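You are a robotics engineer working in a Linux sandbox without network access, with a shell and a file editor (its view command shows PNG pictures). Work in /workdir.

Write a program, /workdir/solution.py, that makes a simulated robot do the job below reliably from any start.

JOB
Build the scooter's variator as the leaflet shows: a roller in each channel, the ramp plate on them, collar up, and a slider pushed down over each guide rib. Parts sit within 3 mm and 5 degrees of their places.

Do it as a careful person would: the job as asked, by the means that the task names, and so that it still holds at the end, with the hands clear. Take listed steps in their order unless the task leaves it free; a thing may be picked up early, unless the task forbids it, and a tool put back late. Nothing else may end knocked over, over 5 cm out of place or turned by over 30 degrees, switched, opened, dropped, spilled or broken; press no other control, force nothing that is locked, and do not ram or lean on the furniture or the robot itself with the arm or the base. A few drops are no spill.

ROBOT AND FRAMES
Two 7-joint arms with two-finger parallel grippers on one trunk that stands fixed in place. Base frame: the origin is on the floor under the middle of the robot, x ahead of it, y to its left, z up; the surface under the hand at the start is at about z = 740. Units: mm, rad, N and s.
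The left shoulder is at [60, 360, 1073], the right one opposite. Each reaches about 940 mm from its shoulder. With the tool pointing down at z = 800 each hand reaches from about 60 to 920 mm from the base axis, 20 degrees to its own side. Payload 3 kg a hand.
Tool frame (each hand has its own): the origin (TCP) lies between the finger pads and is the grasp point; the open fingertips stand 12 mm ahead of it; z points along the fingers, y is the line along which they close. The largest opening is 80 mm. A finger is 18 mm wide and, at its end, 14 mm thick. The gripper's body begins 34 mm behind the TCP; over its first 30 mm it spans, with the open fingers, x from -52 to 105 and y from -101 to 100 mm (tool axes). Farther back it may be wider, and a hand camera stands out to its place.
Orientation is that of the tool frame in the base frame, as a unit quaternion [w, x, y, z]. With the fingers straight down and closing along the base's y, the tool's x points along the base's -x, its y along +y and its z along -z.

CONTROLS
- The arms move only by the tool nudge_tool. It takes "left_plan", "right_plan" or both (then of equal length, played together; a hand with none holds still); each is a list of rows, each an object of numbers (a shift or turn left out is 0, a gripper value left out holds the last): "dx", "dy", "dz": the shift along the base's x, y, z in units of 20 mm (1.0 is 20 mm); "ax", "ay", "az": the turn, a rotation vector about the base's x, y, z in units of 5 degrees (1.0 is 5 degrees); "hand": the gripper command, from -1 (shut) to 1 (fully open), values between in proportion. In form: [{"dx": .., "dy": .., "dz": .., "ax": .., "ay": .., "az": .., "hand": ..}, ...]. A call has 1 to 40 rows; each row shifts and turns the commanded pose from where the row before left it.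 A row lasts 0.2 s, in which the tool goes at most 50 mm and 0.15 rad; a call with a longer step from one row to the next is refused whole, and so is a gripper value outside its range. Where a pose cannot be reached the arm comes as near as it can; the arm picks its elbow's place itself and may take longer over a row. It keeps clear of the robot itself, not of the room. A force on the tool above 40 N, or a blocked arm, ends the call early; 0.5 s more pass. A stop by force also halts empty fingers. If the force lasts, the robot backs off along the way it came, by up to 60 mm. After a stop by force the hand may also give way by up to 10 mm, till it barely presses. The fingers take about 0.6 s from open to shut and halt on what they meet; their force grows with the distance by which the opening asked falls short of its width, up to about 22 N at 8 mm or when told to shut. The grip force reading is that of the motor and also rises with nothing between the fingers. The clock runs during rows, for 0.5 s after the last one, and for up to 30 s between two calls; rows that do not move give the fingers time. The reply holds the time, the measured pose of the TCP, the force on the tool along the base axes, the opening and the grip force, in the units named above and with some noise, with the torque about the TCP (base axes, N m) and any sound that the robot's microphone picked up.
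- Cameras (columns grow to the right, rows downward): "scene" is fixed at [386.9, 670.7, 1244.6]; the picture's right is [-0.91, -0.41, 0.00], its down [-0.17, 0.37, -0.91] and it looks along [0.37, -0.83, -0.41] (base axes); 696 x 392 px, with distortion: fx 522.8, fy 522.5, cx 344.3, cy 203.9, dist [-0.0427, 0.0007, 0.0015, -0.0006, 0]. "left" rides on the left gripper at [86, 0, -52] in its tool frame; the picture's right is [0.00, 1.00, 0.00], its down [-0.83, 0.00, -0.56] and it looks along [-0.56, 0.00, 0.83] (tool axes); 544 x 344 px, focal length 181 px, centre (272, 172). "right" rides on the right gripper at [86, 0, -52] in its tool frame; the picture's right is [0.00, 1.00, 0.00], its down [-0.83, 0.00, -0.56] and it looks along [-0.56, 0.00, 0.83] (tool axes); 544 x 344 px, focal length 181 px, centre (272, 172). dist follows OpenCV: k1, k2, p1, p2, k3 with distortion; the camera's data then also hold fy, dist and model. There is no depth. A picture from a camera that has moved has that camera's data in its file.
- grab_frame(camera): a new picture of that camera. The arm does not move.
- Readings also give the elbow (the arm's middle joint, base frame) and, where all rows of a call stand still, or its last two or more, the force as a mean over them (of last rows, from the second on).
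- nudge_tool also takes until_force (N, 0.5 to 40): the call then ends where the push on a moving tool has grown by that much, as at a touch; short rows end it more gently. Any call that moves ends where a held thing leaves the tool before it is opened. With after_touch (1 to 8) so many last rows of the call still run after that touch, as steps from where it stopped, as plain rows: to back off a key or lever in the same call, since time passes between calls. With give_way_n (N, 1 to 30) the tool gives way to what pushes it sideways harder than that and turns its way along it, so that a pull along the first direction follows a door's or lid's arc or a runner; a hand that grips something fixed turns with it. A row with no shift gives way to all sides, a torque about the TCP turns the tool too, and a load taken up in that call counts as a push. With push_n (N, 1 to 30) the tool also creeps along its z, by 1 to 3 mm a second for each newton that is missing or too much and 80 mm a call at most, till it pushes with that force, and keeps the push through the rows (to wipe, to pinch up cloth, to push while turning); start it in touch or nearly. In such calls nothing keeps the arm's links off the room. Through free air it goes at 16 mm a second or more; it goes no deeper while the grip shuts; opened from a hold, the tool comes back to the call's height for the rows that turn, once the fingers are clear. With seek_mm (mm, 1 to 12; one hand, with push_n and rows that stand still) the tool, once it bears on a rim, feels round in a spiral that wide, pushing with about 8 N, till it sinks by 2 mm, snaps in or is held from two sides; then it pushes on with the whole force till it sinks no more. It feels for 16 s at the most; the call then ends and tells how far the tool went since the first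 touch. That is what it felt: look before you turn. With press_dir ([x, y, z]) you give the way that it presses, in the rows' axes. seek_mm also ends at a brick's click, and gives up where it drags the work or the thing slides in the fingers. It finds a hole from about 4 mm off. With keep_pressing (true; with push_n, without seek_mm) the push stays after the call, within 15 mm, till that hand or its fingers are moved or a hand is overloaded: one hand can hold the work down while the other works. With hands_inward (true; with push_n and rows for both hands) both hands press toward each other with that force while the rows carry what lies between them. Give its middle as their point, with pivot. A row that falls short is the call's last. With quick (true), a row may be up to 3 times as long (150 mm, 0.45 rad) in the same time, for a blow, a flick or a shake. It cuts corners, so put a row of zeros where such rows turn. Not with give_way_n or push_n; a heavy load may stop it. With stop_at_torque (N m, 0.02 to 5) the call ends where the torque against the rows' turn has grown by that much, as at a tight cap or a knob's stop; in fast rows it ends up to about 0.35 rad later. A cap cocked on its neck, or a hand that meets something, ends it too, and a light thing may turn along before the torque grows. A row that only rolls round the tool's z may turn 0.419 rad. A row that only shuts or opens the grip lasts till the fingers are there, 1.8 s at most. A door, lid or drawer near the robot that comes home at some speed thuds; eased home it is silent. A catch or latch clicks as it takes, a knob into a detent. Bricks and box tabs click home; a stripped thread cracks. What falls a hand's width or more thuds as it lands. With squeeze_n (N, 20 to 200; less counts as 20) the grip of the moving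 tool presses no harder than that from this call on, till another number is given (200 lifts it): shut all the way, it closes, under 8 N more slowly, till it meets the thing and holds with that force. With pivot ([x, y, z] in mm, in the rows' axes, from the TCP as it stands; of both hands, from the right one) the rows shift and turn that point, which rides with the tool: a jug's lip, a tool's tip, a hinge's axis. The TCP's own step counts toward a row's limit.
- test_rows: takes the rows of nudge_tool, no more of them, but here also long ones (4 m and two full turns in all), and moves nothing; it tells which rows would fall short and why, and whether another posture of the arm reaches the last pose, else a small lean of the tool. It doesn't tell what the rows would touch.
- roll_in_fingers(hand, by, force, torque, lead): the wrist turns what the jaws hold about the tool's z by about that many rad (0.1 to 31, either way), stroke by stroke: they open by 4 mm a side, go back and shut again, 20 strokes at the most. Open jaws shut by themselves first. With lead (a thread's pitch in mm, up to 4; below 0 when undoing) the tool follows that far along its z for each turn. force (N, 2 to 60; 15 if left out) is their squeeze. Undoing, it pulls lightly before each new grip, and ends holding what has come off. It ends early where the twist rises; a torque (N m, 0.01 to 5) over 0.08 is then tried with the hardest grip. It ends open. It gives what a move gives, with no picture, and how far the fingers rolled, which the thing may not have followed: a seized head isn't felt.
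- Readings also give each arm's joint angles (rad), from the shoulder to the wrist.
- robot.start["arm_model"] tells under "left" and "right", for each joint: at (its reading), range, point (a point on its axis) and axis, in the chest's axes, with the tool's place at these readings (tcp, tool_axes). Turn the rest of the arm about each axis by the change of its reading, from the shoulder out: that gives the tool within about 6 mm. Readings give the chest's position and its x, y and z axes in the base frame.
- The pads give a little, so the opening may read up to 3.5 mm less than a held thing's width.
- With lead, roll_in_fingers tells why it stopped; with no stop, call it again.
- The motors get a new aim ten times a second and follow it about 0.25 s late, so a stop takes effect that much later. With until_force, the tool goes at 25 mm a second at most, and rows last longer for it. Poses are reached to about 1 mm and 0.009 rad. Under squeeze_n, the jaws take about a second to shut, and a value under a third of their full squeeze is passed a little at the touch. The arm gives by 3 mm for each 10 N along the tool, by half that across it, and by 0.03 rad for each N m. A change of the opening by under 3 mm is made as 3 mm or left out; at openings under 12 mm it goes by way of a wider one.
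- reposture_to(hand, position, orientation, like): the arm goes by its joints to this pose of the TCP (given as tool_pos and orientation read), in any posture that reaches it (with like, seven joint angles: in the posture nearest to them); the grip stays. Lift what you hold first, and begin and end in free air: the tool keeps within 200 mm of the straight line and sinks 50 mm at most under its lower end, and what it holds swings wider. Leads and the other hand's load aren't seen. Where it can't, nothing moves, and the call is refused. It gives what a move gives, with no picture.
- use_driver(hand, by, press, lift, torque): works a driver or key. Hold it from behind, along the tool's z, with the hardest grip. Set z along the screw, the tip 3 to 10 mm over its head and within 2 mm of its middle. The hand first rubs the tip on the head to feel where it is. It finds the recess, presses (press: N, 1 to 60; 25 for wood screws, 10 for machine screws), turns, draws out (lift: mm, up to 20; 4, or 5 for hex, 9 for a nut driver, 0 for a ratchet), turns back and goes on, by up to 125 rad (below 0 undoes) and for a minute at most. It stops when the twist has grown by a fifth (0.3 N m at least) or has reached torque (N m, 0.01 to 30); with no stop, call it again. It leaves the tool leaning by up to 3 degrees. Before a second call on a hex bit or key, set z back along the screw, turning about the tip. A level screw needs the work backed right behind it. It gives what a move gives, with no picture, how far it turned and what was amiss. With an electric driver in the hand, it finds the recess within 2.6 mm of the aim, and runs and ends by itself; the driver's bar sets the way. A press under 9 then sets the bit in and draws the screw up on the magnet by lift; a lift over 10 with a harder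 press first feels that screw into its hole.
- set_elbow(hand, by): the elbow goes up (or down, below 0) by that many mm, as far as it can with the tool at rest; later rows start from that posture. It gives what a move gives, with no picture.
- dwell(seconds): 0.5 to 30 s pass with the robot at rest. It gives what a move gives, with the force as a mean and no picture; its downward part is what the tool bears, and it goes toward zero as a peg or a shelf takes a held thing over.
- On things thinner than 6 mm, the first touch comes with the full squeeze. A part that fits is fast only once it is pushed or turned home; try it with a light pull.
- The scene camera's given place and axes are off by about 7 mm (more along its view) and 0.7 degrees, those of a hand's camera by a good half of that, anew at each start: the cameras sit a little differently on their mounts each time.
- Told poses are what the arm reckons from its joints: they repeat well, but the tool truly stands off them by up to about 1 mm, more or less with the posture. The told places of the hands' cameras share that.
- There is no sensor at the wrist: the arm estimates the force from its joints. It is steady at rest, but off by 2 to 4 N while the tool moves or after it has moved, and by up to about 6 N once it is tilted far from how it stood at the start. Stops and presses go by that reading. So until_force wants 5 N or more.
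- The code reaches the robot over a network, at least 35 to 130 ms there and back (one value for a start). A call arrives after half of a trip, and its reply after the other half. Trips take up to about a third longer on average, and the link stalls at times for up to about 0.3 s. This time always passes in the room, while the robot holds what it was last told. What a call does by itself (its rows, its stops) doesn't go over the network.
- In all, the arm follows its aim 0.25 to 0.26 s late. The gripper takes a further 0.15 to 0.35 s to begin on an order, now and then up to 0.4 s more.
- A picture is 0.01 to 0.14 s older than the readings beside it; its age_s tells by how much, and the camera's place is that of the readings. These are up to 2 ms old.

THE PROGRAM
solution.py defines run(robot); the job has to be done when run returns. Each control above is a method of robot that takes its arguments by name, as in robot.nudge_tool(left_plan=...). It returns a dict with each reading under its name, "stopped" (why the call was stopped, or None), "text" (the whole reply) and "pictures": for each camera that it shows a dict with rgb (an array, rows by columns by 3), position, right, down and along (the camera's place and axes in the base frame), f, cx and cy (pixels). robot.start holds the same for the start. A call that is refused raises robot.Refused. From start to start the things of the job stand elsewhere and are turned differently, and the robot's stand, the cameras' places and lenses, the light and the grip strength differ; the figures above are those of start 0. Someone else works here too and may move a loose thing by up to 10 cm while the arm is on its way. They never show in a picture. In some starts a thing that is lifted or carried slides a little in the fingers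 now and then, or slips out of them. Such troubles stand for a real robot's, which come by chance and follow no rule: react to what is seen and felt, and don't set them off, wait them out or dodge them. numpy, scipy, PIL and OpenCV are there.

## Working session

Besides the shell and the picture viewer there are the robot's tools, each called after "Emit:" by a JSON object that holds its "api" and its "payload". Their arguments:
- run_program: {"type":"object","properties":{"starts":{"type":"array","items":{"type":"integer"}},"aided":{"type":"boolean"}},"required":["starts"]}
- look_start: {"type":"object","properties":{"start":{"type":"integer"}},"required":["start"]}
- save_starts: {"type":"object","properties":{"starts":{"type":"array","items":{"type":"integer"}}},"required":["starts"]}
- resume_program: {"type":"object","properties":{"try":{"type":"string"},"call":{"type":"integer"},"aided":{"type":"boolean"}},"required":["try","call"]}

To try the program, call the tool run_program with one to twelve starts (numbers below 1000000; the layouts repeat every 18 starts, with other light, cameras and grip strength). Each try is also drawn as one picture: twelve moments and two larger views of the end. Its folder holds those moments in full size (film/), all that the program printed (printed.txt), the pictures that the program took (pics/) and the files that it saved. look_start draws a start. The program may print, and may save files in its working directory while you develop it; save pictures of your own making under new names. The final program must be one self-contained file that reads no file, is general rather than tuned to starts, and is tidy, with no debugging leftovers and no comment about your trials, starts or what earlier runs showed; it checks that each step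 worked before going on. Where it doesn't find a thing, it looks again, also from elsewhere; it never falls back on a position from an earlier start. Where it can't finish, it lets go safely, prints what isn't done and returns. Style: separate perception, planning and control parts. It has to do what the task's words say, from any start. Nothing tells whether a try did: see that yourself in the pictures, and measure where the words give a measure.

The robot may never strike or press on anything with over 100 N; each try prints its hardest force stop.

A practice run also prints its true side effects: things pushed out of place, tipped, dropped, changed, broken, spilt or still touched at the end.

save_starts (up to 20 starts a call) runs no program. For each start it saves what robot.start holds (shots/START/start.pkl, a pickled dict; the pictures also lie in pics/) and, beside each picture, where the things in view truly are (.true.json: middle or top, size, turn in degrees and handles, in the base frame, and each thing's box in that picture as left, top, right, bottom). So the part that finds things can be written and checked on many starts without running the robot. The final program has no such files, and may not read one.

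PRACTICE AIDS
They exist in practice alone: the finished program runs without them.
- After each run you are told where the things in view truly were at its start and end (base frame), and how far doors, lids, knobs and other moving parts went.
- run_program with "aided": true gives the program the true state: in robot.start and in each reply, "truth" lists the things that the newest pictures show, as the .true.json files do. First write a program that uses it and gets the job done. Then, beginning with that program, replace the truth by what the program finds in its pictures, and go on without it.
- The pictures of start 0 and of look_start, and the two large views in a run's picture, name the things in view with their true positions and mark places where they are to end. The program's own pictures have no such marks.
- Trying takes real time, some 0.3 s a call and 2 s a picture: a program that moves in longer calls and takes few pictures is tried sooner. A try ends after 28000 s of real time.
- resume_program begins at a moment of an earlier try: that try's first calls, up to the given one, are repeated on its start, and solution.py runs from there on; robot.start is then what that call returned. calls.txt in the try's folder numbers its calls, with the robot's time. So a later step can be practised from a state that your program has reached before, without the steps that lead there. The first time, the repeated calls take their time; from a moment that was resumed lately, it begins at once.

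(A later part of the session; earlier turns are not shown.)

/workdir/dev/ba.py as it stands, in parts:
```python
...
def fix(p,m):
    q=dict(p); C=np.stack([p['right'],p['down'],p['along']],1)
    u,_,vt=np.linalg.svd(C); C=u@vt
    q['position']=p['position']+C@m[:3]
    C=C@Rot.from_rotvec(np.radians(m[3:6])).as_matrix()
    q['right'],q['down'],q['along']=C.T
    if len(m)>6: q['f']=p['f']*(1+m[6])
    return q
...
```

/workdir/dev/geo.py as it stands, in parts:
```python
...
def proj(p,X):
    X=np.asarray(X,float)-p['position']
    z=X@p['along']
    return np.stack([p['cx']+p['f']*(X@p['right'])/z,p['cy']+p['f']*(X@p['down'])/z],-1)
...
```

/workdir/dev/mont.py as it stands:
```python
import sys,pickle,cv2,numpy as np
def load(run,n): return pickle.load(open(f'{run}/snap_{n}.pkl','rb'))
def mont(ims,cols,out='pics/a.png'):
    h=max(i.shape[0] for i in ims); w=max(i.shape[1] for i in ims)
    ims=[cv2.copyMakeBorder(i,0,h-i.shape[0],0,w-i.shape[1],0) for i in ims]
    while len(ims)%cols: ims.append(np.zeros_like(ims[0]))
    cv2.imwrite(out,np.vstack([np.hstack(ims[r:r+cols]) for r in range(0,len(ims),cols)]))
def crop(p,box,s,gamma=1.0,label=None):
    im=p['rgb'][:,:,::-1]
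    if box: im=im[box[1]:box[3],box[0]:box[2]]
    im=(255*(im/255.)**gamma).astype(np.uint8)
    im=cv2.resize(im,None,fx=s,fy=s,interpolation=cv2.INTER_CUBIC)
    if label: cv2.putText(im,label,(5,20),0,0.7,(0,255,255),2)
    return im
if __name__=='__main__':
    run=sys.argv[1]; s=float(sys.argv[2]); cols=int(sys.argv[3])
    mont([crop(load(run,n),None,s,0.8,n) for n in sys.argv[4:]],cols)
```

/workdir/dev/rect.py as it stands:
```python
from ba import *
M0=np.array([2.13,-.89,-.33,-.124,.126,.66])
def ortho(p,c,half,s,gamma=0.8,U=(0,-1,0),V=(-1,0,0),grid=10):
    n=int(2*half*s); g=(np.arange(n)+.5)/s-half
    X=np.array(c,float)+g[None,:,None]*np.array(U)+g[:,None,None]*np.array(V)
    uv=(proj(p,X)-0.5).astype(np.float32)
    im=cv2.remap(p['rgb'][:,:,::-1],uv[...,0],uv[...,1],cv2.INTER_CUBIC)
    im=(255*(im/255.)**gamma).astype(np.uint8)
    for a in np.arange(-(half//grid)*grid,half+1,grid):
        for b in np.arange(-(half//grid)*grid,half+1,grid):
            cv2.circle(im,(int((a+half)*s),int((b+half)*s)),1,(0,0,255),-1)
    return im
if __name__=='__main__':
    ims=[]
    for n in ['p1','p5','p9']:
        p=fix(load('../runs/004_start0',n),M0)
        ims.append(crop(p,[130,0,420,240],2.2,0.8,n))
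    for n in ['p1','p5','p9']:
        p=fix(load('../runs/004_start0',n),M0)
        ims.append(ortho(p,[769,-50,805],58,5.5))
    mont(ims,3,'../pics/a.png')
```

View /workdir/pics/a.png

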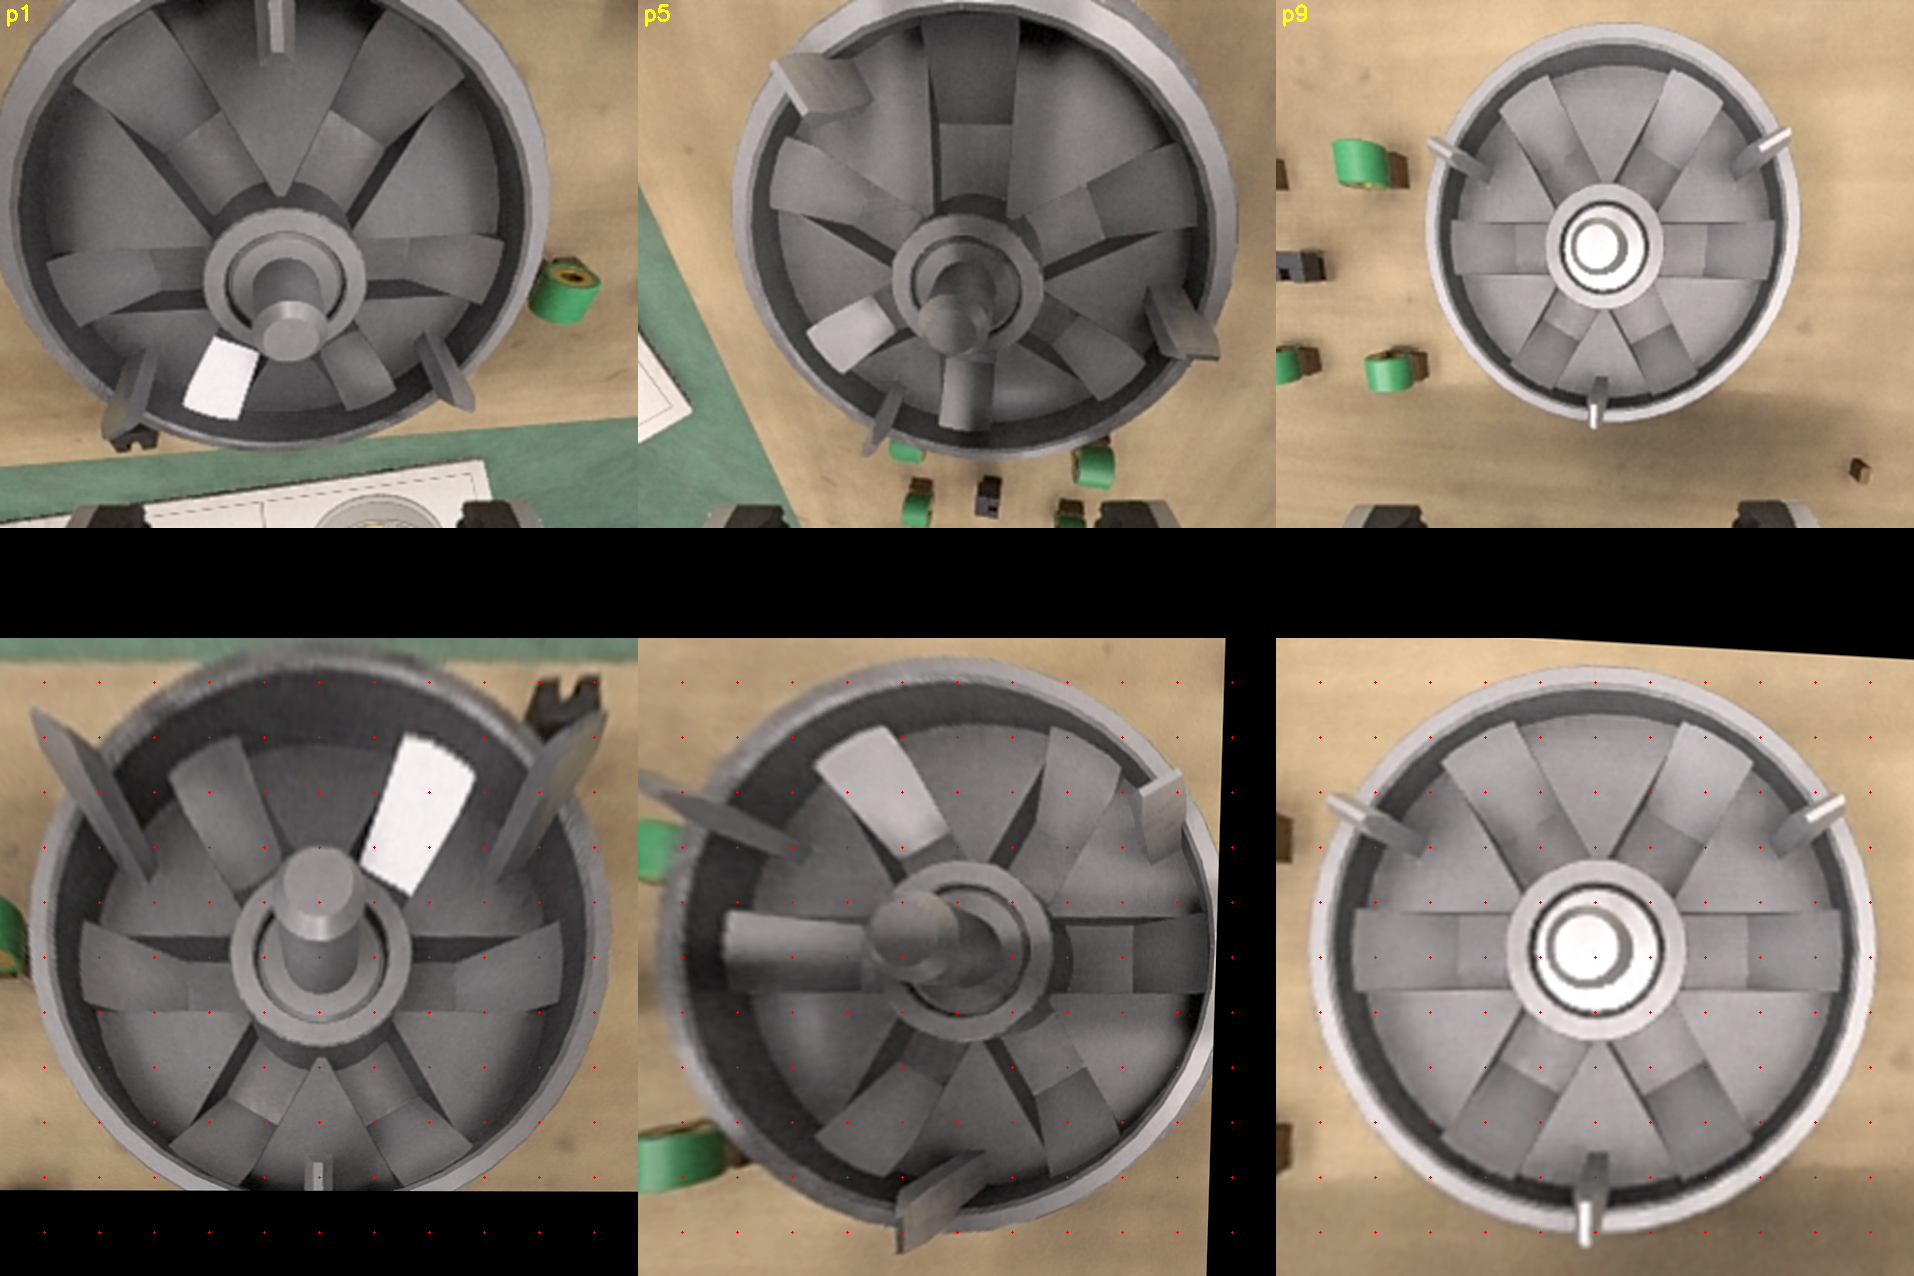

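```bash
cd /workdir/dev; cat > efit.py <<'EOF'
from rect import *
from scipy.spatial import ConvexHull
from scipy.ndimage import map_coordinates
def Rz(d): return Rot.from_euler('z', d, degrees=True).as_matrix()
def hull(pts):
    e=ConvexHull(np.array(pts,float)).equations
    return np.unique(np.round(e,5),axis=0)
def boxh(x0,x1,y0,y1,z0,z1,R=np.eye(3)):
    return hull([R@[x,y,z] for x in (x0,x1) for y in (y0,y1) for z in (z0,z1)])
def cylh(r,z0,z1,n=16):
    a=np.arange(n)*2*np.pi/n
    return hull([[r*np.cos(t),r*np.sin(t),z] for t in a for z in (z0,z1)])
def ringh(r0,r1,z0,z1,n=24):
    return [hull([[r*np.cos(t),r*np.sin(t),z] for t in (k*2*np.pi/n-.01,(k+1)*2*np.pi/n+.01) for r in (r0,r1) for z in (z0,z1)]) for k in range(n)]
def hidden(X,eye,solids,eps=0.25):
    out=np.zeros(len(X),bool); D=eye-X
    for E in solids:
        a=X@E[:,:3].T+E[:,3]+eps; b=D@E[:,:3].T
        with np.errstate(divide='ignore',invalid='ignore'): t=-a/b
        lo=np.where(b<0,t,0).max(1).clip(0); hi=np.where(b>0,t,1).min(1)
        out|=(lo<hi)
    return out
class EB:
    def __init__(s): s.P=[];s.T=[];s.L=[]
    def seg(s,a,b,n,lab,R=np.eye(3)):
        a=R@np.array(a,float);b=R@np.array(b,float); t=(np.arange(n)+1)/(n+1)
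        s.P.append(a+np.outer(t,b-a)); s.T.append(np.tile((b-a)/np.linalg.norm(b-a),(n,1))); s.L+=[lab]*n
    def arc(s,r,z,n,lab,a0=0,a1=360):
        t=np.radians(a0+(np.arange(n)+.5)/n*(a1-a0))
        s.P.append(np.stack([r*np.cos(t),r*np.sin(t),z+0*t],1)); s.T.append(np.stack([-np.sin(t),np.cos(t),0*t],1)); s.L+=[lab]*n
    def out(s): return np.vstack(s.P),np.vstack(s.T),np.array(s.L)
def search(p,X,T,rng,minstr=2.5):
    uv=proj(p,X); t=proj(p,X+T*.05)-uv; L=np.linalg.norm(t,axis=1,keepdims=True); t/=L+1e-9; n=np.stack([-t[:,1],t[:,0]],1)
    if 'lin' not in p: p['lin']=cv2.GaussianBlur(p['rgb'].astype(np.float32),(0,0),0.6)
    s=np.arange(-rng-.75,rng+.76,.25); prof=0
    for k in (-1,0,1):
        g=(uv[:,None]+s[None,:,None]*n[:,None]+k*t[:,None]-.5).astype(np.float32)
        prof=prof+cv2.remap(p['lin'],g[...,0],g[...,1],cv2.INTER_CUBIC)/3
    G=np.linalg.norm(prof[:,4:]-prof[:,:-4],axis=2)/1.73; ss=s[2:-2]
    pk=(G[:,1:-1]>=G[:,2:])&(G[:,1:-1]>G[:,:-2])
    sc=np.where(pk,np.sqrt(G[:,1:-1])*np.exp(-.5*(ss[1:-1]/(rng*.6))**2),0); i=sc.argmax(1)+1; r=np.arange(len(X))
    a,b,c=G[r,i-1],G[r,i],G[r,i+1]; d=ss[i]+.25*.5*(a-c)/(a-2*b+c-1e-9)
    H,W=p['rgb'].shape[:2]
    ok=(sc.max(1)>0)&(b>minstr)&(uv[:,0]>4)&(uv[:,0]<W-4)&(uv[:,1]>4)&(uv[:,1]<H-18)&((X-p['position'])@p['along']>10)
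    return uv+d[:,None]*n,n,b,ok
def shapefit(views,model,par,free,place,rngs=(6,4,3,2,2,1.5,1.5),mount=M0,sig=(.6,.15),solids=None,fm=False):
    """views: pics; model(par)->EB,solids ; place=(t,yaw)"""
    par=dict(par); nv=len(views); dv=np.zeros((nv,6)); t0,R0=place; mount=np.array(mount,float)
    def world(par): 
        X,T,L=model(par,False)[0].out(); return X@R0.T+t0,T@R0.T,L
    for rng in rngs:
        X,T,L=world(par); S=model(par,True)[1]
        dX=[]
        for k in free:
            q=dict(par); q[k]+=.01; dX.append((world(q)[0]-X)/.01)
        J=[];r=[];w=[];stat=[]
        for i,p in enumerate(views):
            q=fix(p,mount+dv[i]); vis=~hidden((X-t0)@R0,(q['position']-t0)@R0,S)
            m,n,b,ok=search(q,X,T,rng); p['lin']=q['lin']; ok&=vis
            uv=proj(q,X[ok]); n=n[ok]; e=((m[ok]-uv)*n).sum(1)
            j=np.zeros((ok.sum(),len(free)+6*nv+6))
            for k in range(len(free)): j[:,k]=((proj(q,X[ok]+dX[k][ok]*.01)-uv)*n).sum(1)/.01
            for k in range(6):
                d=np.zeros(6); d[k]=.01; j[:,len(free)+6*i+k]=((proj(fix(p,mount+dv[i]+d),X[ok])-uv)*n).sum(1)/.01
                if fm: j[:,-6+k]=j[:,len(free)+6*i+k]
            J.append(j); r.append(e); w.append(np.minimum(b[ok]/12,1)); stat.append(L[ok]); p['dbg']=(uv,m[ok],proj(q,X[vis]))
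        J=np.vstack(J); r=np.concatenate(r); w=np.concatenate(w); stat=np.concatenate(stat)
        pri=np.concatenate([np.full(len(free),1/3.),np.tile([1/sig[0]]*3+[1/sig[1]]*3,nv),[1/4.]*3+[1/.5]*3]); x0=np.concatenate([np.zeros(len(free)),dv.ravel(),mount*fm])
        x=np.zeros(J.shape[1])
        for it in range(6):
            e=r-J@x; W=w/(1+(e/(rng*.2))**2)/.6**2
            A=J.T@(J*W[:,None])+np.diag(pri**2); x=np.linalg.solve(A,J.T@(W*r)-pri**2*x0)
        for k,nm in enumerate(free): par[nm]+=x[k]
        dv+=x[len(free):-6].reshape(nv,6)
        if fm: mount+=x[-6:]
    e=r-J@x
    print({k:round(float(par[k]),2) for k in free}); print('med',np.median(abs(e)),'mount',np.round(mount,2))
    print({str(l):(int((stat==l).sum()),round(float(np.median(abs(e[stat==l]))),2)) for l in np.unique(stat)})
    return par,dv,mount
def overlay(p,s=4,pad=12,gamma=.8):
    uv,m,al=p['dbg']; H,W=p['rgb'].shape[:2]; al=al[(al[:,0]>0)&(al[:,0]<W)&(al[:,1]>0)&(al[:,1]<H)]
    b=np.r_[np.maximum(al.min(0)-pad,0),al.max(0)+pad].astype(int)
    im=crop(p,b,s,gamma)
    for a in al: cv2.circle(im,tuple(((a-b[:2])*s).astype(int)),1,(0,0,255),-1)
    return im
EOF
cat > fitp.py <<'EOF'
from efit import *
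def model(q,sol):
    e=EB(); g=lambda *k:[q[x] for x in k]
    e.arc(q['ro'],q['zr'],90,'rimo'); e.arc(q['ri'],q['zr'],90,'rimi'); e.arc(q['rf'],q['zf'],90,'flange')
    e.arc(q['rh'],q['zh'],36,'hubo'); e.arc(q['rb'],q['zh'],30,'hubi'); e.arc(q['rp'],q['zp'],16,'posttop'); e.arc(q['rq'],q['zq'],16,'postch')
    for k in range(6):
        R=Rz(30+60*k+q['yaw'])
        for s in (-1,1):
            e.seg([16,s*q['w'],q['zs']],[33,s*q['w'],q['zs']],6,'walltop',R)
            e.seg([16,s*q['w'],q['z0']],[q['rc'],s*q['w'],q['z0']],3,'wallbot',R)
            e.seg([q['rc'],s*q['w'],q['z0']],[46,s*q['w'],q['z1']],6,'rampside',R)
        e.seg([q['rc'],-q['w'],q['z0']],[q['rc'],q['w'],q['z0']],5,'crease',R)
        e.arc(q['ri'],q['z1'],5,'rampend',30+60*k-8,30+60*k+8); e.arc(q['ri'],q['zs'],8,'secend',60*k-18,60*k+18)
    for k in range(3):
        R=Rz(120*k+q['yaw'])
        for s in (-1,1):
            e.seg([q['r0'],s*q['tt'],q['zt']],[q['r1'],s*q['tt'],q['zt']],4,'ribtop',R)
            e.seg([q['r0'],s*q['t'],q['zs']],[q['r0'],s*q['t'],q['zc']],6,'ribv',R)
            e.seg([q['r1'],s*q['t'],q['zr']],[q['r1'],s*q['t'],q['zc']],3,'ribvo',R)
            e.seg([q['r0'],s*q['t'],q['zc']],[q['r1'],s*q['t'],q['zc']],3,'ribch',R)
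        e.seg([q['r0'],-q['tt']*2,q['zt']],[q['r0'],q['tt']*2,q['zt']],1,'ribend',R)
        e.seg([q['r1'],-q['tt']*2,q['zt']],[q['r1'],q['tt']*2,q['zt']],1,'ribend',R)
    S=[]
    if sol:
        S=ringh(q['ri']+.3,q['ro'],q['zf'],q['zr'])+[cylh(q['rh'],780,q['zh']),cylh(q['rq'],780,q['zq']),cylh(q['rp']+.3,780,q['zp']),cylh(50,780,q['z0'])]
        for k in range(3): S.append(hull([Rz(120*k)@[r,s*t,z] for r in g('r0','r1') for s in (-1,1) for t,z in [(q['t'],790),g('t','zc'),g('tt','zt')]]))
        for k in range(6):
            S.append(hull([Rz(60*k)@[2*q['w']+a*np.cos(np.pi/6),s*a*.5,z] for a in (0,33) for s in (-1,1) for z in (780,q['zs'])]))
            S.append(hull([Rz(30+60*k)@[r,s*q['w'],z] for r,z in [g('rc','z0'),(46,q['z1']),(46,q['z0'])] for s in (-1,1)]))
    return e,S
par=dict(ro=50.5,ri=47,zr=807,rf=54,zf=788,rh=16,zh=805,rb=12,rp=5.5,zp=820,rq=7.5,zq=817,w=8,zs=795,z0=790,rc=27,z1=799,r0=38,r1=47,tt=.7,t=2,zt=821,zc=817,yaw=0)
if __name__=='__main__':
    V=[load('../runs/004_start0',f'p{i}') for i in range(14)]
    par,dv,m=shapefit(V,model,par,list(par),(np.array([769,-50,0.]),Rz(180)),rngs=(6,6,5,4,4,3,3,2,2,1.5,1.5),fm=True)
    print(np.round(dv,2))
    pickle.dump((par,dv,m),open('pul.pkl','wb'))
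    mont([overlay(V[i],3.3) for i in (1,5)],2,'../pics/a.png')
EOF
time python3 fitp.py
```

```text
{'ro': 49.96, 'ri': 46.06, 'zr': 813.18, 'rf': 54.16, 'zf': 791.0, 'rh': 16.85, 'zh': 807.58, 'rb': 12.75, 'rp': 5.03, 'zp': 824.21, 'rq': 6.99, 'zq': 821.98, 'w': 7.7, 'zs': 801.75, 'z0': 792.94, 'rc': 30.12, 'z1': 806.24, 'r0': 39.08, 'r1': 47.1, 'tt': 0.68, 't': 2.11, 'zt': 825.16, 'zc': 818.15, 'yaw': 0.03}
med 0.2111876845304481 mount [ 2.2   1.97 -4.68  0.05  0.19  0.57]
{'crease': (310, 0.15), 'flange': (286, 0.15), 'hubi': (345, 0.11), 'hubo': (454, 0.22), 'postch': (201, 0.17), 'posttop': (204, 0.15), 'rampend': (346, 0.14), 'rampside': (727, 0.17), 'ribch': (127, 0.62), 'ribend': (63, 0.4), 'ribtop': (314, 0.18), 'ribv': (425, 0.17), 'ribvo': (142, 0.24), 'rimi': (1109, 0.29), 'rimo': (1122, 0.35), 'secend': (418, 0.21), 'wallbot': (206, 0.16), 'walltop': (933, 0.19)}
[[ 0.43 -0.04 -0.13  0.09  0.02  0.05]
 [ 0.61 -0.44 -0.15 -0.01  0.01  0.04]
 [ 0.41 -0.01 -0.01 -0.03  0.07 -0.01]
 [ 0.42  0.03  0.23 -0.03  0.06  0.06]
 [ 0.37  0.4   0.24  0.06  0.03 -0.02]
 [ 0.35  0.34  0.21 -0.1   0.05  0.02]
 [-0.04  0.71  0.33  0.05  0.03 -0.02]
 [-0.33  0.51  0.49 -0.11  0.03 -0.02]
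 [-0.48  0.03 -0.2  -0.01 -0.09 -0.04]
 [-0.76 -0.07 -0.01 -0.07 -0.06 -0.02]
 [-0.02 -0.28 -0.29  0.1  -0.04  0.03]
 [ 0.04 -0.71 -0.12  0.02 -0.    0.01]
 [-0.46 -0.2  -0.33  0.09 -0.06 -0.02]
 [-0.48 -0.22 -0.37 -0.03 -0.02 -0.01]]Traceback (most recent call last):
  File "/workdir/dev/fitp.py", line 37, in <module>
    mont([overlay(V[i],3.3) for i in (1,5)],2,'../pics/a.png')
          ~~~~~~~^^^^^^^^^^
  File "/workdir/dev/efit.py", line 83, in overlay
    im=crop(p,b,s,gamma)
  File "/workdir/dev/mont.py", line 10, in crop
    if box: im=im[box[1]:box[3],box[0]:box[2]]
       ^^^
ValueError: The truth value of an array with more than one element is ambiguous. Use a.any() or a.all()

real	0m3.243s
user	0m4.533s
sys	0m0.154s
```

View /workdir/pics/a.png

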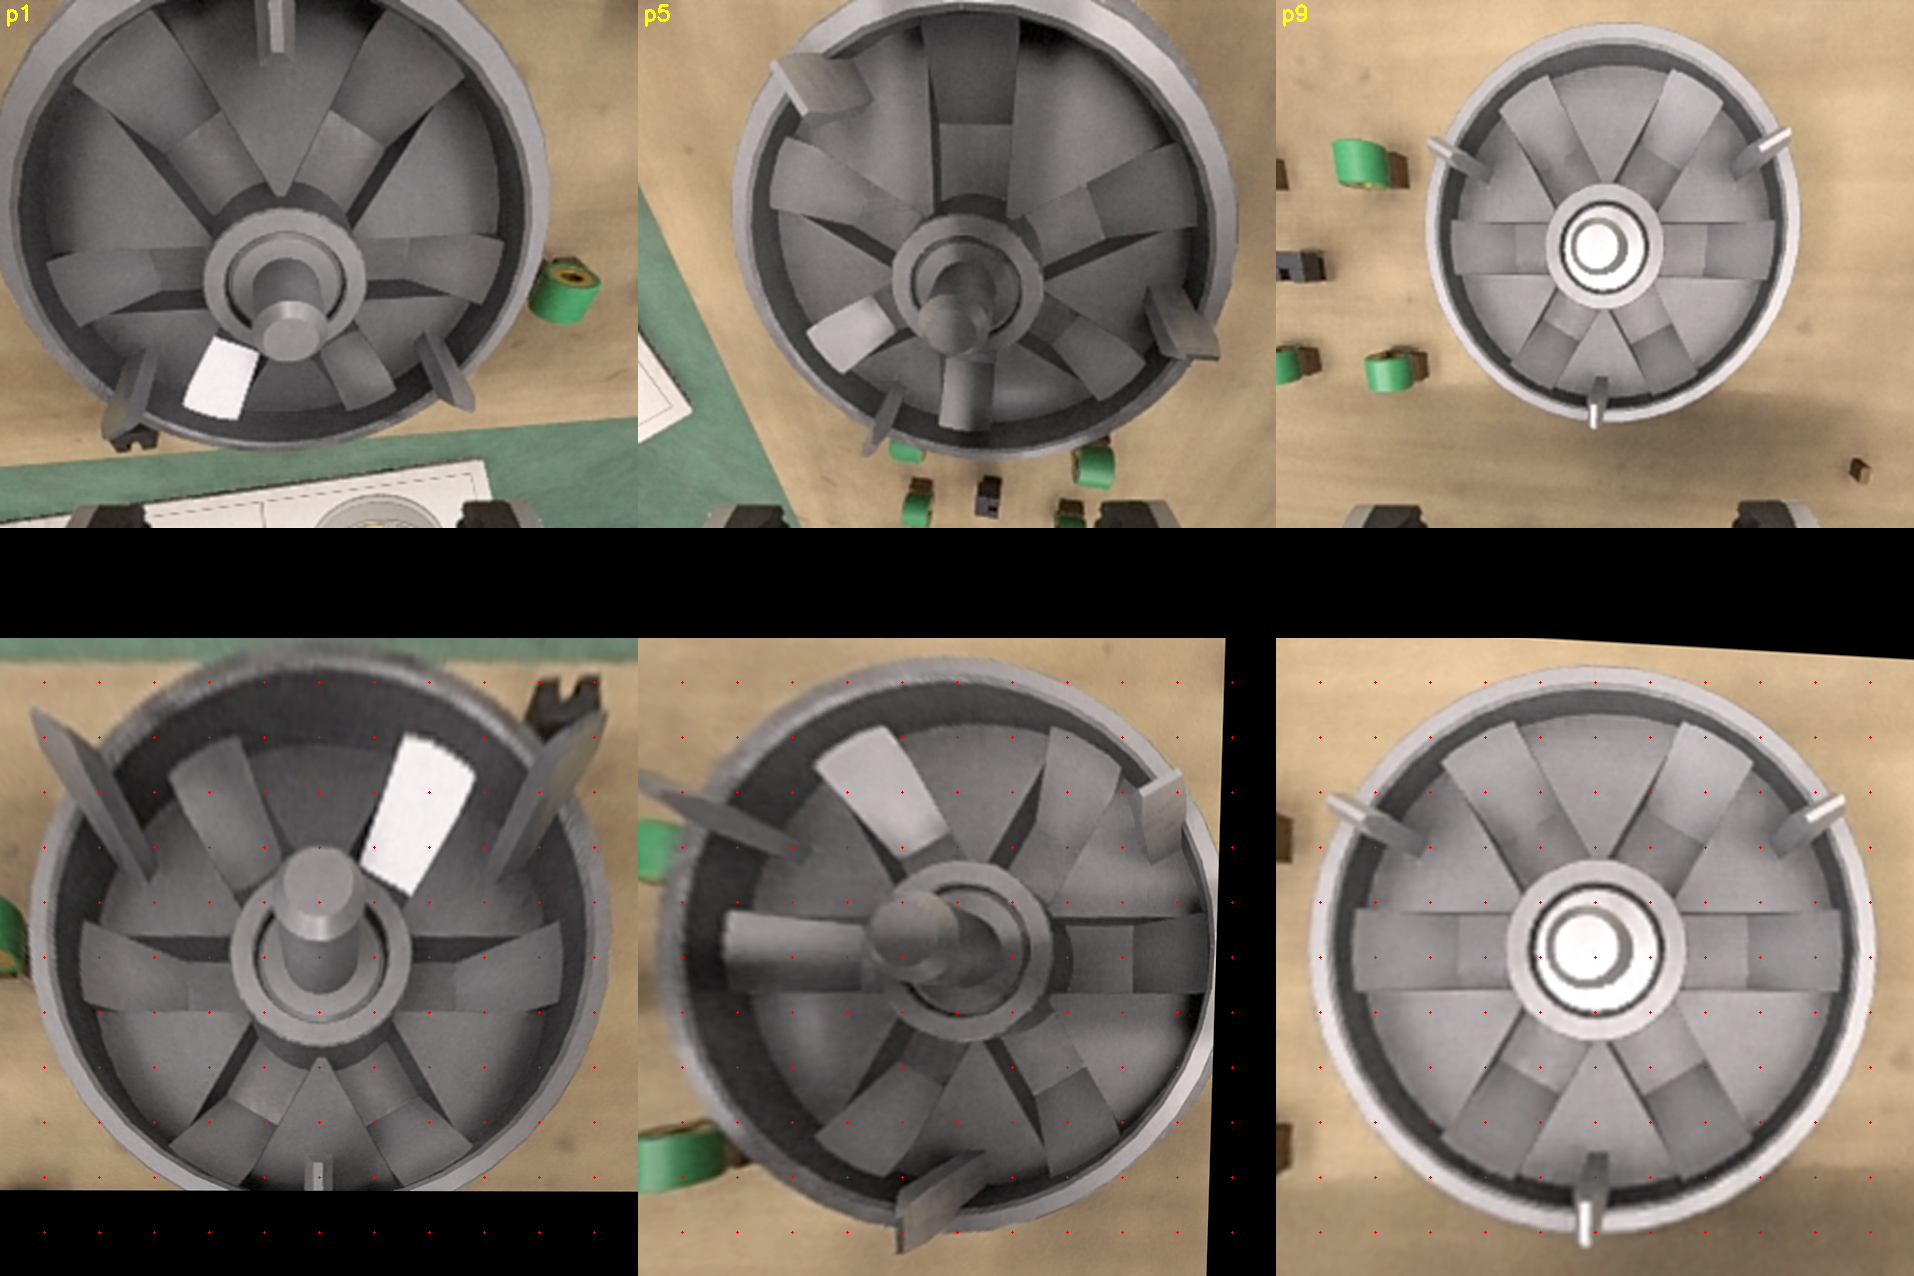

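```bash
cd /workdir/dev; sed -i 's/    if box: im=/    if box is not None: im=/' mont.py
cat > fitp2.py <<'EOF'
from fitp import *
par,dv,m=pickle.load(open('pul.pkl','rb'))
for k in par:
    if k[0]=='z': par[k]-=4.21
m=np.array([2.2,-.4,-1.2,.05,.19,.57])
V=[load('../runs/004_start0',f'p{i}') for i in range(14)]
c=np.array([768.4,-50,0.])
par,dv,m=shapefit(V,model,par,[k for k in par if k!='zp'],(c,Rz(180)),rngs=(3,3,2,2,1.5,1.5),fm=True,mount=m)
print(np.round(dv,2).tolist())
pickle.dump((par,dv,m),open('pul2.pkl','wb'))
mont([overlay(V[i],3) for i in (1,5)],2,'../pics/a.png')
# rim radius by angle
for nm in ('ro','ri'):
  A=[];E=[]
  for p,d in zip(V,dv):
    q=fix(p,m+d); e=EB(); e.arc(par[nm],par['zr'],720,'r'); X,T,_=e.out(); X=X+c
    mm,n,b,ok=search(q,X,T,1.5); r=ray(q,mm); Y=q['position']+r*((par['zr']-q['position'][2])/r[:,2])[:,None]-c
    ok&=(b>10)&(np.linalg.norm(X-q['position'],axis=1)<110)
    A+=list(np.arctan2(Y[ok,1],Y[ok,0])); E+=list(np.hypot(Y[ok,0],Y[ok,1]))
  A=np.array(A);E=np.array(E); E0=E-E.mean()
  z=[(round(abs(2*(E0*np.exp(1j*k*A)).mean()),2),k,round(np.degrees(np.angle((E0*np.exp(1j*k*A)).mean()))/k,1)) for k in range(1,65)]
  print(nm,E.mean(),sorted(z)[-3:])
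EOF
python3 fitp2.py
```

```text
{'ro': 50.11, 'ri': 46.15, 'zr': 808.98, 'rf': 54.27, 'zf': 786.83, 'rh': 16.89, 'zh': 803.4, 'rb': 12.77, 'rp': 5.03, 'rq': 7.0, 'zq': 817.85, 'w': 7.71, 'zs': 797.56, 'z0': 788.72, 'rc': 30.18, 'z1': 802.03, 'r0': 39.15, 'r1': 47.19, 'tt': 0.68, 't': 2.11, 'zt': 821.04, 'zc': 813.56, 'yaw': 0.01}
med 0.2103284111637218 mount [ 2.39 -0.34 -1.67  0.05  0.17  0.59]
{'crease': (308, 0.14), 'flange': (288, 0.15), 'hubi': (346, 0.11), 'hubo': (454, 0.22), 'postch': (202, 0.16), 'posttop': (205, 0.16), 'rampend': (346, 0.13), 'rampside': (726, 0.17), 'ribch': (120, 0.7), 'ribend': (66, 0.48), 'ribtop': (316, 0.19), 'ribv': (425, 0.18), 'ribvo': (145, 0.22), 'rimi': (1108, 0.28), 'rimo': (1116, 0.35), 'secend': (417, 0.19), 'wallbot': (203, 0.15), 'walltop': (933, 0.2)}
[[-0.04, -0.98, -0.82, 0.16, 0.0, 0.04], [0.11, -1.42, -0.73, 0.04, -0.01, 0.03], [0.93, -0.85, -0.62, 0.03, 0.09, -0.01], [0.92, -0.8, -0.31, 0.02, 0.09, 0.07], [1.42, 0.19, 0.06, 0.07, 0.1, -0.01], [1.46, 0.17, 0.12, -0.08, 0.1, 0.04], [0.83, 1.34, 0.81, 0.01, 0.09, -0.02], [0.59, 1.22, 1.02, -0.15, 0.07, 0.0], [-0.15, 1.43, 0.65, -0.12, -0.06, -0.03], [-0.44, 1.49, 0.8, -0.19, -0.02, -0.02], [-1.08, -0.72, -0.57, 0.15, -0.13, 0.03], [-1.13, -1.15, -0.31, 0.04, -0.06, -0.01], [-1.62, 0.0, -0.07, 0.06, -0.15, -0.03], [-1.74, 0.08, -0.07, -0.05, -0.09, -0.05]]
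ro 50.02461103680963 [(np.float64(0.05), 1, np.float64(108.1)), (np.float64(0.05), 6, np.float64(17.7)), (np.float64(0.07), 2, np.float64(14.1))]
ri 46.18258194466543 [(np.float64(0.03), 3, np.float64(-55.3)), (np.float64(0.05), 2, np.float64(-64.2)), (np.float64(0.06), 40, np.float64(-0.0))]
```

View /workdir/pics/a.png

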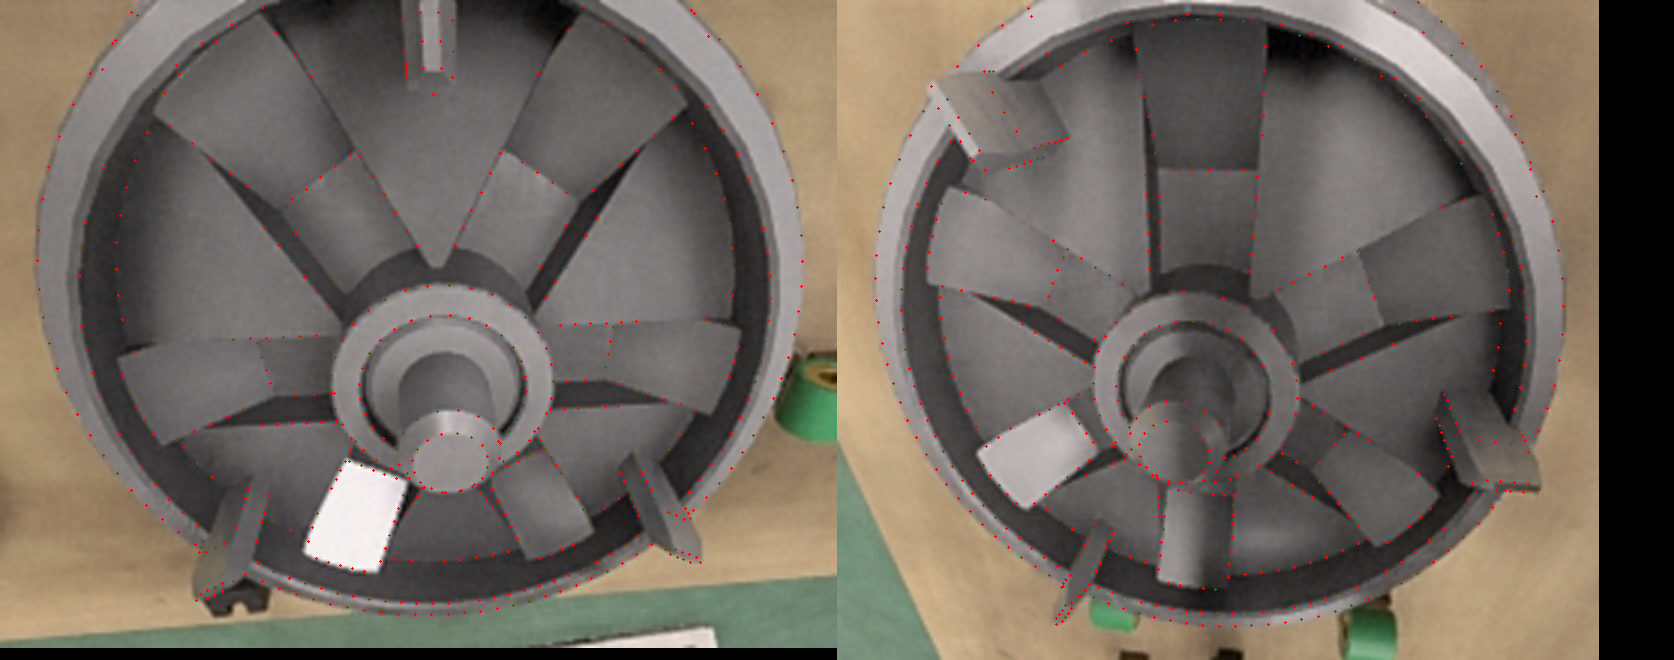

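```bash
cd /workdir/dev; cat > fitq.py <<'EOF'
from efit import *
M1=np.array([2.25,-.3,-1.6,.05,.17,.58])
def model(q,sol):
    e=EB(); g=lambda *k:[q[x] for x in k]
    e.arc(q['rc'],q['zc'],40,'colo'); e.arc(q['rb'],q['zc'],30,'coli'); e.arc(q['rc'],q['zi'],40,'colbase')
    for k in range(3):
        R=Rz(120*k+q['yaw'])
        e.arc(q['ro'],q['zt'],30,'rimt',120*k+q['yaw']+10,120*k+q['yaw']+110)
        e.arc(q['ro'],q['zb'],30,'rimb',120*k+q['yaw']+10,120*k+q['yaw']+110)
        for s in (-1,1):
            e.seg([q['rn'],s*q['w'],q['zt']],[44,s*q['w'],q['zt']],5,'nside',R)
            e.seg([q['rn'],s*q['w'],q['zb']],[44,s*q['w'],q['zb']],5,'nsideb',R)
        e.seg([q['rn'],-q['w'],q['zt']],[q['rn'],q['w'],q['zt']],5,'nend',R)
        e.seg([q['rn'],-q['w'],q['zb']],[q['rn'],q['w'],q['zb']],5,'nendb',R)
    for k in range(6):
        R=Rz(30+60*k+q['yaw'])
        e.seg([q['ra'],-q['wa'],q['za']],[q['ra'],q['wa'],q['za']],4,'ramp',R)
        for s in (-1,1): e.seg([q['ra'],s*q['wa'],q['za']],[30,s*q['wa'],q['zz']],4,'rampside',R)
    S=[]
    if sol:
        S=[cylh(q['rc'],q['zb'],q['zc'],24)]
        for k in range(3):
            a=np.radians(np.linspace(0,120,16)); pts=[[0,0]]+[[q['ro']*np.cos(t),q['ro']*np.sin(t)] for t in np.linspace(np.arcsin(q['w']/q['ro']),2*np.pi/3-np.arcsin(q['w']/q['ro']),16)]
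            pts[0]=list(q['w']/np.sin(np.pi/3)*np.array([.5,.866]))
            S.append(hull([Rz(120*k+q['yaw'])@[x,y,z] for x,y in pts for z in g('zb','zt')]))
            S.append(boxh(0,q['rn'],-q['w']-1,q['w']+1,q['zb'],q['zt'],Rz(120*k+q['yaw'])))
    return e,S
par=dict(rc=13,zc=779,rb=7.5,zi=770,ro=45,zt=768,zb=765,rn=34,w=6.5,yaw=40,ra=18,wa=7,za=771,zz=769)
if __name__=='__main__':
    V=[load('../runs/004_start0',f'q{i}') for i in range(7)]
    par,dv,m=shapefit(V,model,par,list(par),(np.array([804.8,-215,0.]),Rz(0)),rngs=(6,5,4,4,3,3,2,2,1.5,1.5),mount=M1,sig=(.4,.1))
    print(np.round(dv,2).tolist())
    mont([overlay(V[i],s) for i,s in ((1,3.5),(3,3.5),(5,4),(6,6))],2,'../pics/a.png')
EOF
python3 fitq.py
```

```text
{'rc': 14.09, 'zc': 778.62, 'rb': 7.49, 'zi': 768.41, 'ro': 45.12, 'zt': 766.97, 'zb': 766.97, 'rn': 37.37, 'w': 7.96, 'yaw': 40.09, 'ra': 18.99, 'wa': 5.5, 'za': 768.97, 'zz': 767.79}
med 0.16398470466213633 mount [ 2.25 -0.3  -1.6   0.05  0.17  0.58]
{'colbase': (127, 0.18), 'coli': (180, 0.21), 'colo': (232, 0.23), 'nend': (11, 0.41), 'nendb': (11, 0.41), 'nside': (28, 0.35), 'nsideb': (27, 0.35), 'ramp': (124, 0.11), 'rampside': (252, 0.24), 'rimb': (552, 0.13), 'rimt': (552, 0.13)}
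[[-0.21, -0.06, 0.01, 0.02, -0.03, 0.0], [-0.12, -0.17, -0.14, 0.02, -0.02, 0.02], [0.14, -0.11, 0.17, -0.0, 0.05, 0.01], [0.1, -0.08, 0.31, 0.04, 0.04, 0.03], [0.23, 0.36, -0.12, -0.04, 0.06, 0.01], [0.3, 0.29, -0.16, -0.04, 0.05, -0.01], [0.22, -0.03, 0.01, 0.03, 0.04, -0.02]]
```

View /workdir/pics/a.png

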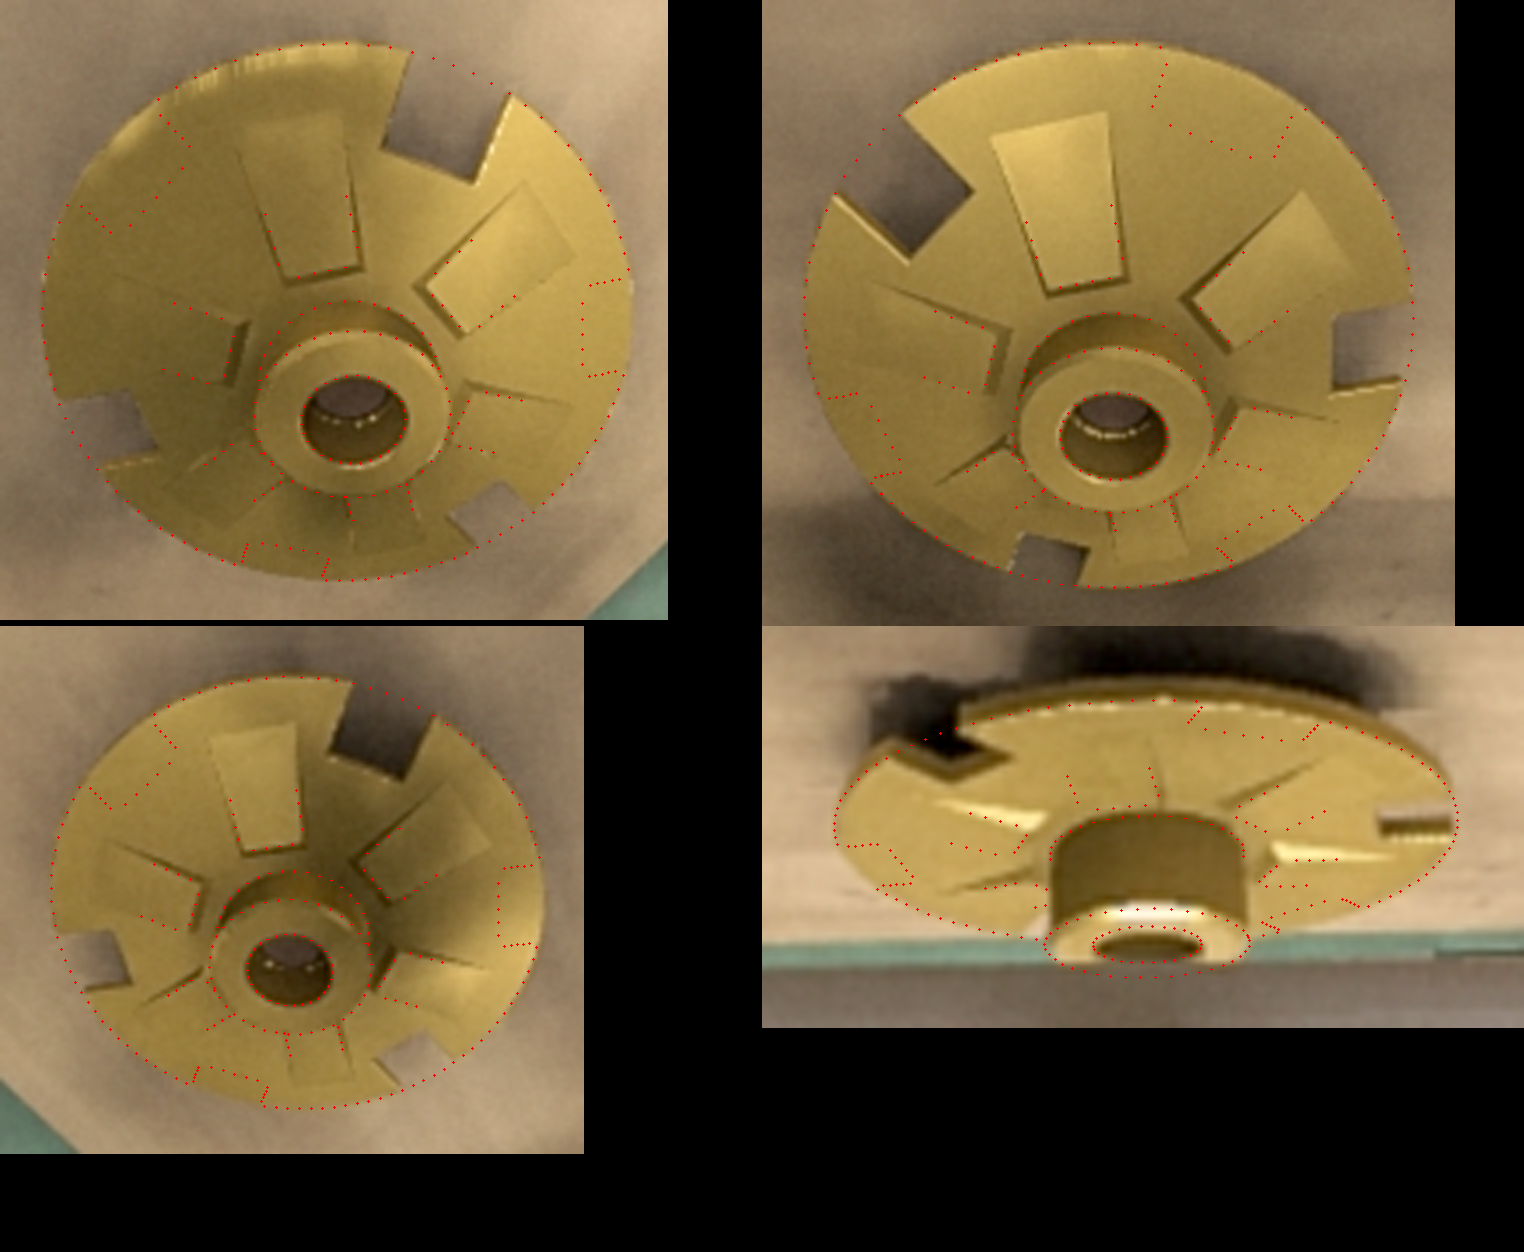

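```bash
cd /workdir/dev; sed -i 's/yaw=40,/yaw=100,/; s/rc=13,zc=779,rb=7.5,zi=770,ro=45,zt=768,zb=765/rc=14,zc=778.6,rb=7.5,zi=768.4,ro=45,zt=767,zb=764/; s/rngs=(6,5,4,4,3,3,2,2,1.5,1.5)/rngs=(3,3,2,2,1.5,1.5)/' fitq.py; python3 fitq.py
cat > fits.py <<'EOF'
from efit import *
M1=np.array([2.25,-.3,-1.6,.05,.17,.58])
def model(q,sol):
    e=EB(); g=lambda *k:[q[x] for x in k]; R=Rz(q['yaw'])
    def poly(x0,x1,w,xs,ws): return [(x0,-w),(x1,-w),(x1,-ws),(xs,-ws),(xs,ws),(x1,ws),(x1,w),(x0,w)]
    H=poly(*g('x0','x1','w','xs','ws')); F=poly(*g('f0','x1b','wf','xs','ws')); B=poly(*g('b0','x1c','wb','xsb','wsb'))
    nm=['side','front','slot','slotback','slot','front','side','back']
    for i in range(8):
        a,b=H[i],H[(i+1)%8]; n=4 if i in (0,6,7) else 2
        e.seg([*a,q['zt']],[*b,q['zt']],n,'t'+nm[i],R)
        if i not in (2,3,4): e.seg([*a,q['zh']],[*b,q['zh']],n,'h'+nm[i],R)
        e.seg([*a,q['zt']],[*a,q['zh']],3,'v%d'%min(i,7-i),R)
        e.seg([*F[i],q['zh']],[*F[i],q['zc']],2,'f%d'%min(i,7-i),R)
        e.seg([*B[i],q['zb']],[*F[i],q['zc']],1,'c%d'%min(i,7-i),R)
        e.seg([*B[i],q['zb']],[*B[(i+1)%8],q['zb']],n,'b'+nm[i],R)
    S=[]
    if sol:
        S=[boxh(q['x0'],q['xs'],-q['w'],q['w'],q['zh'],q['zt'],R),boxh(q['f0'],q['xs'],-q['wf'],q['wf'],q['zc'],q['zt'],R)]
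        for s in (-1,1):
            S+=[boxh(q['x0'],q['x1'],s*q['ws'],s*q['w'],q['zh'],q['zt'],R),hull([R@[x,s*y,z] for z,xx,yy in [(q['zt'],g('f0','x1b'),g('ws','wf')),(q['zc'],g('f0','x1b'),g('ws','wf')),(q['zb'],g('b0','x1c'),g('wsb','wb'))] for x in xx for y in yy])]
    return e,S
par=dict(x0=-6,x1=6,w=8.5,xs=0,ws=2.4,f0=-4,x1b=6,wf=6,b0=-3,x1c=6,wb=5,xsb=0,wsb=2.6,zt=771,zh=761,zc=756,zb=754,yaw=0)
if __name__=='__main__':
    V=[load('../runs/003_start0',f'{a}{i}') for a in 'st' for i in range(5)]
    par,dv,m=shapefit(V,model,par,[k for k in par if k not in('zb',)],(np.array([620.5,-4,0.]),Rz(-111)),rngs=(5,4,3,3,2,2,1.5,1.5,1.5),mount=M1,sig=(.7,.05))
    print(np.round(dv[:,:3],1).tolist())
    mont([overlay(V[i],5.5 if i<5 else 8,6,.5) for i in range(10)],5,'../pics/a.png')
EOF
python3 fits.py
```

```text
{'rc': 14.09, 'zc': 778.64, 'rb': 7.48, 'zi': 768.43, 'ro': 45.12, 'zt': 766.96, 'zb': 766.96, 'rn': 33.44, 'w': 6.66, 'yaw': 100.01, 'ra': 18.21, 'wa': 5.68, 'za': 770.12, 'zz': 767.4}
med 0.16376947465683708 mount [ 2.25 -0.3  -1.6   0.05  0.17  0.58]
{'colbase': (128, 0.18), 'coli': (180, 0.21), 'colo': (231, 0.25), 'nend': (100, 0.19), 'nendb': (100, 0.19), 'nside': (201, 0.17), 'nsideb': (201, 0.17), 'ramp': (111, 0.49), 'rampside': (250, 0.22), 'rimb': (609, 0.12), 'rimt': (609, 0.12)}
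[[-0.17, -0.04, -0.05, 0.03, -0.04, -0.01], [-0.12, -0.19, -0.14, 0.01, -0.02, 0.02], [0.14, -0.11, 0.25, -0.01, 0.05, 0.01], [0.07, 0.0, 0.34, 0.07, 0.05, 0.06], [0.23, 0.35, -0.11, -0.04, 0.08, 0.01], [0.24, 0.29, -0.22, -0.05, 0.05, -0.02], [0.19, -0.07, 0.05, 0.01, 0.03, 0.0]]
{'x0': -6.0, 'x1': 6.0, 'w': 8.39, 'xs': 0.27, 'ws': 2.55, 'f0': -3.97, 'x1b': 6.19, 'wf': 5.94, 'b0': -2.57, 'x1c': 6.05, 'wb': 4.26, 'xsb': 0.13, 'wsb': 2.56, 'zt': 771.02, 'zh': 762.36, 'zc': 756.38, 'yaw': 0.23}
med 0.1648025727909779 mount [ 2.25 -0.3  -1.6   0.05  0.17  0.58]
{'bback': (9, 0.1), 'bfront': (17, 0.19), 'bside': (12, 0.14), 'bslot': (12, 0.2), 'bslotback': (4, 0.16), 'c0': (5, 0.12), 'c1': (10, 0.15), 'c2': (9, 0.14), 'c3': (5, 0.43), 'f0': (8, 0.06), 'f1': (19, 0.08), 'f2': (19, 0.42), 'f3': (7, 0.17), 'hback': (12, 0.12), 'hfront': (11, 0.09), 'hside': (21, 0.17), 'tback': (38, 0.17), 'tfront': (39, 0.15), 'tside': (77, 0.15), 'tslot': (37, 0.21), 'tslotback': (17, 0.15), 'v0': (42, 0.15), 'v1': (36, 0.13), 'v2': (45, 0.22), 'v3': (19, 0.51)}
[[-1.5, -0.1, 0.1], [-0.8, -0.9, 0.2], [-0.1, -1.0, -0.1], [1.0, -0.8, 0.0], [1.1, 0.2, 0.4], [-1.2, 0.8, 0.1], [-0.7, -0.4, -0.2], [0.0, -0.9, -0.1], [0.5, -0.7, -0.1], [1.3, 0.7, -0.4]]
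```

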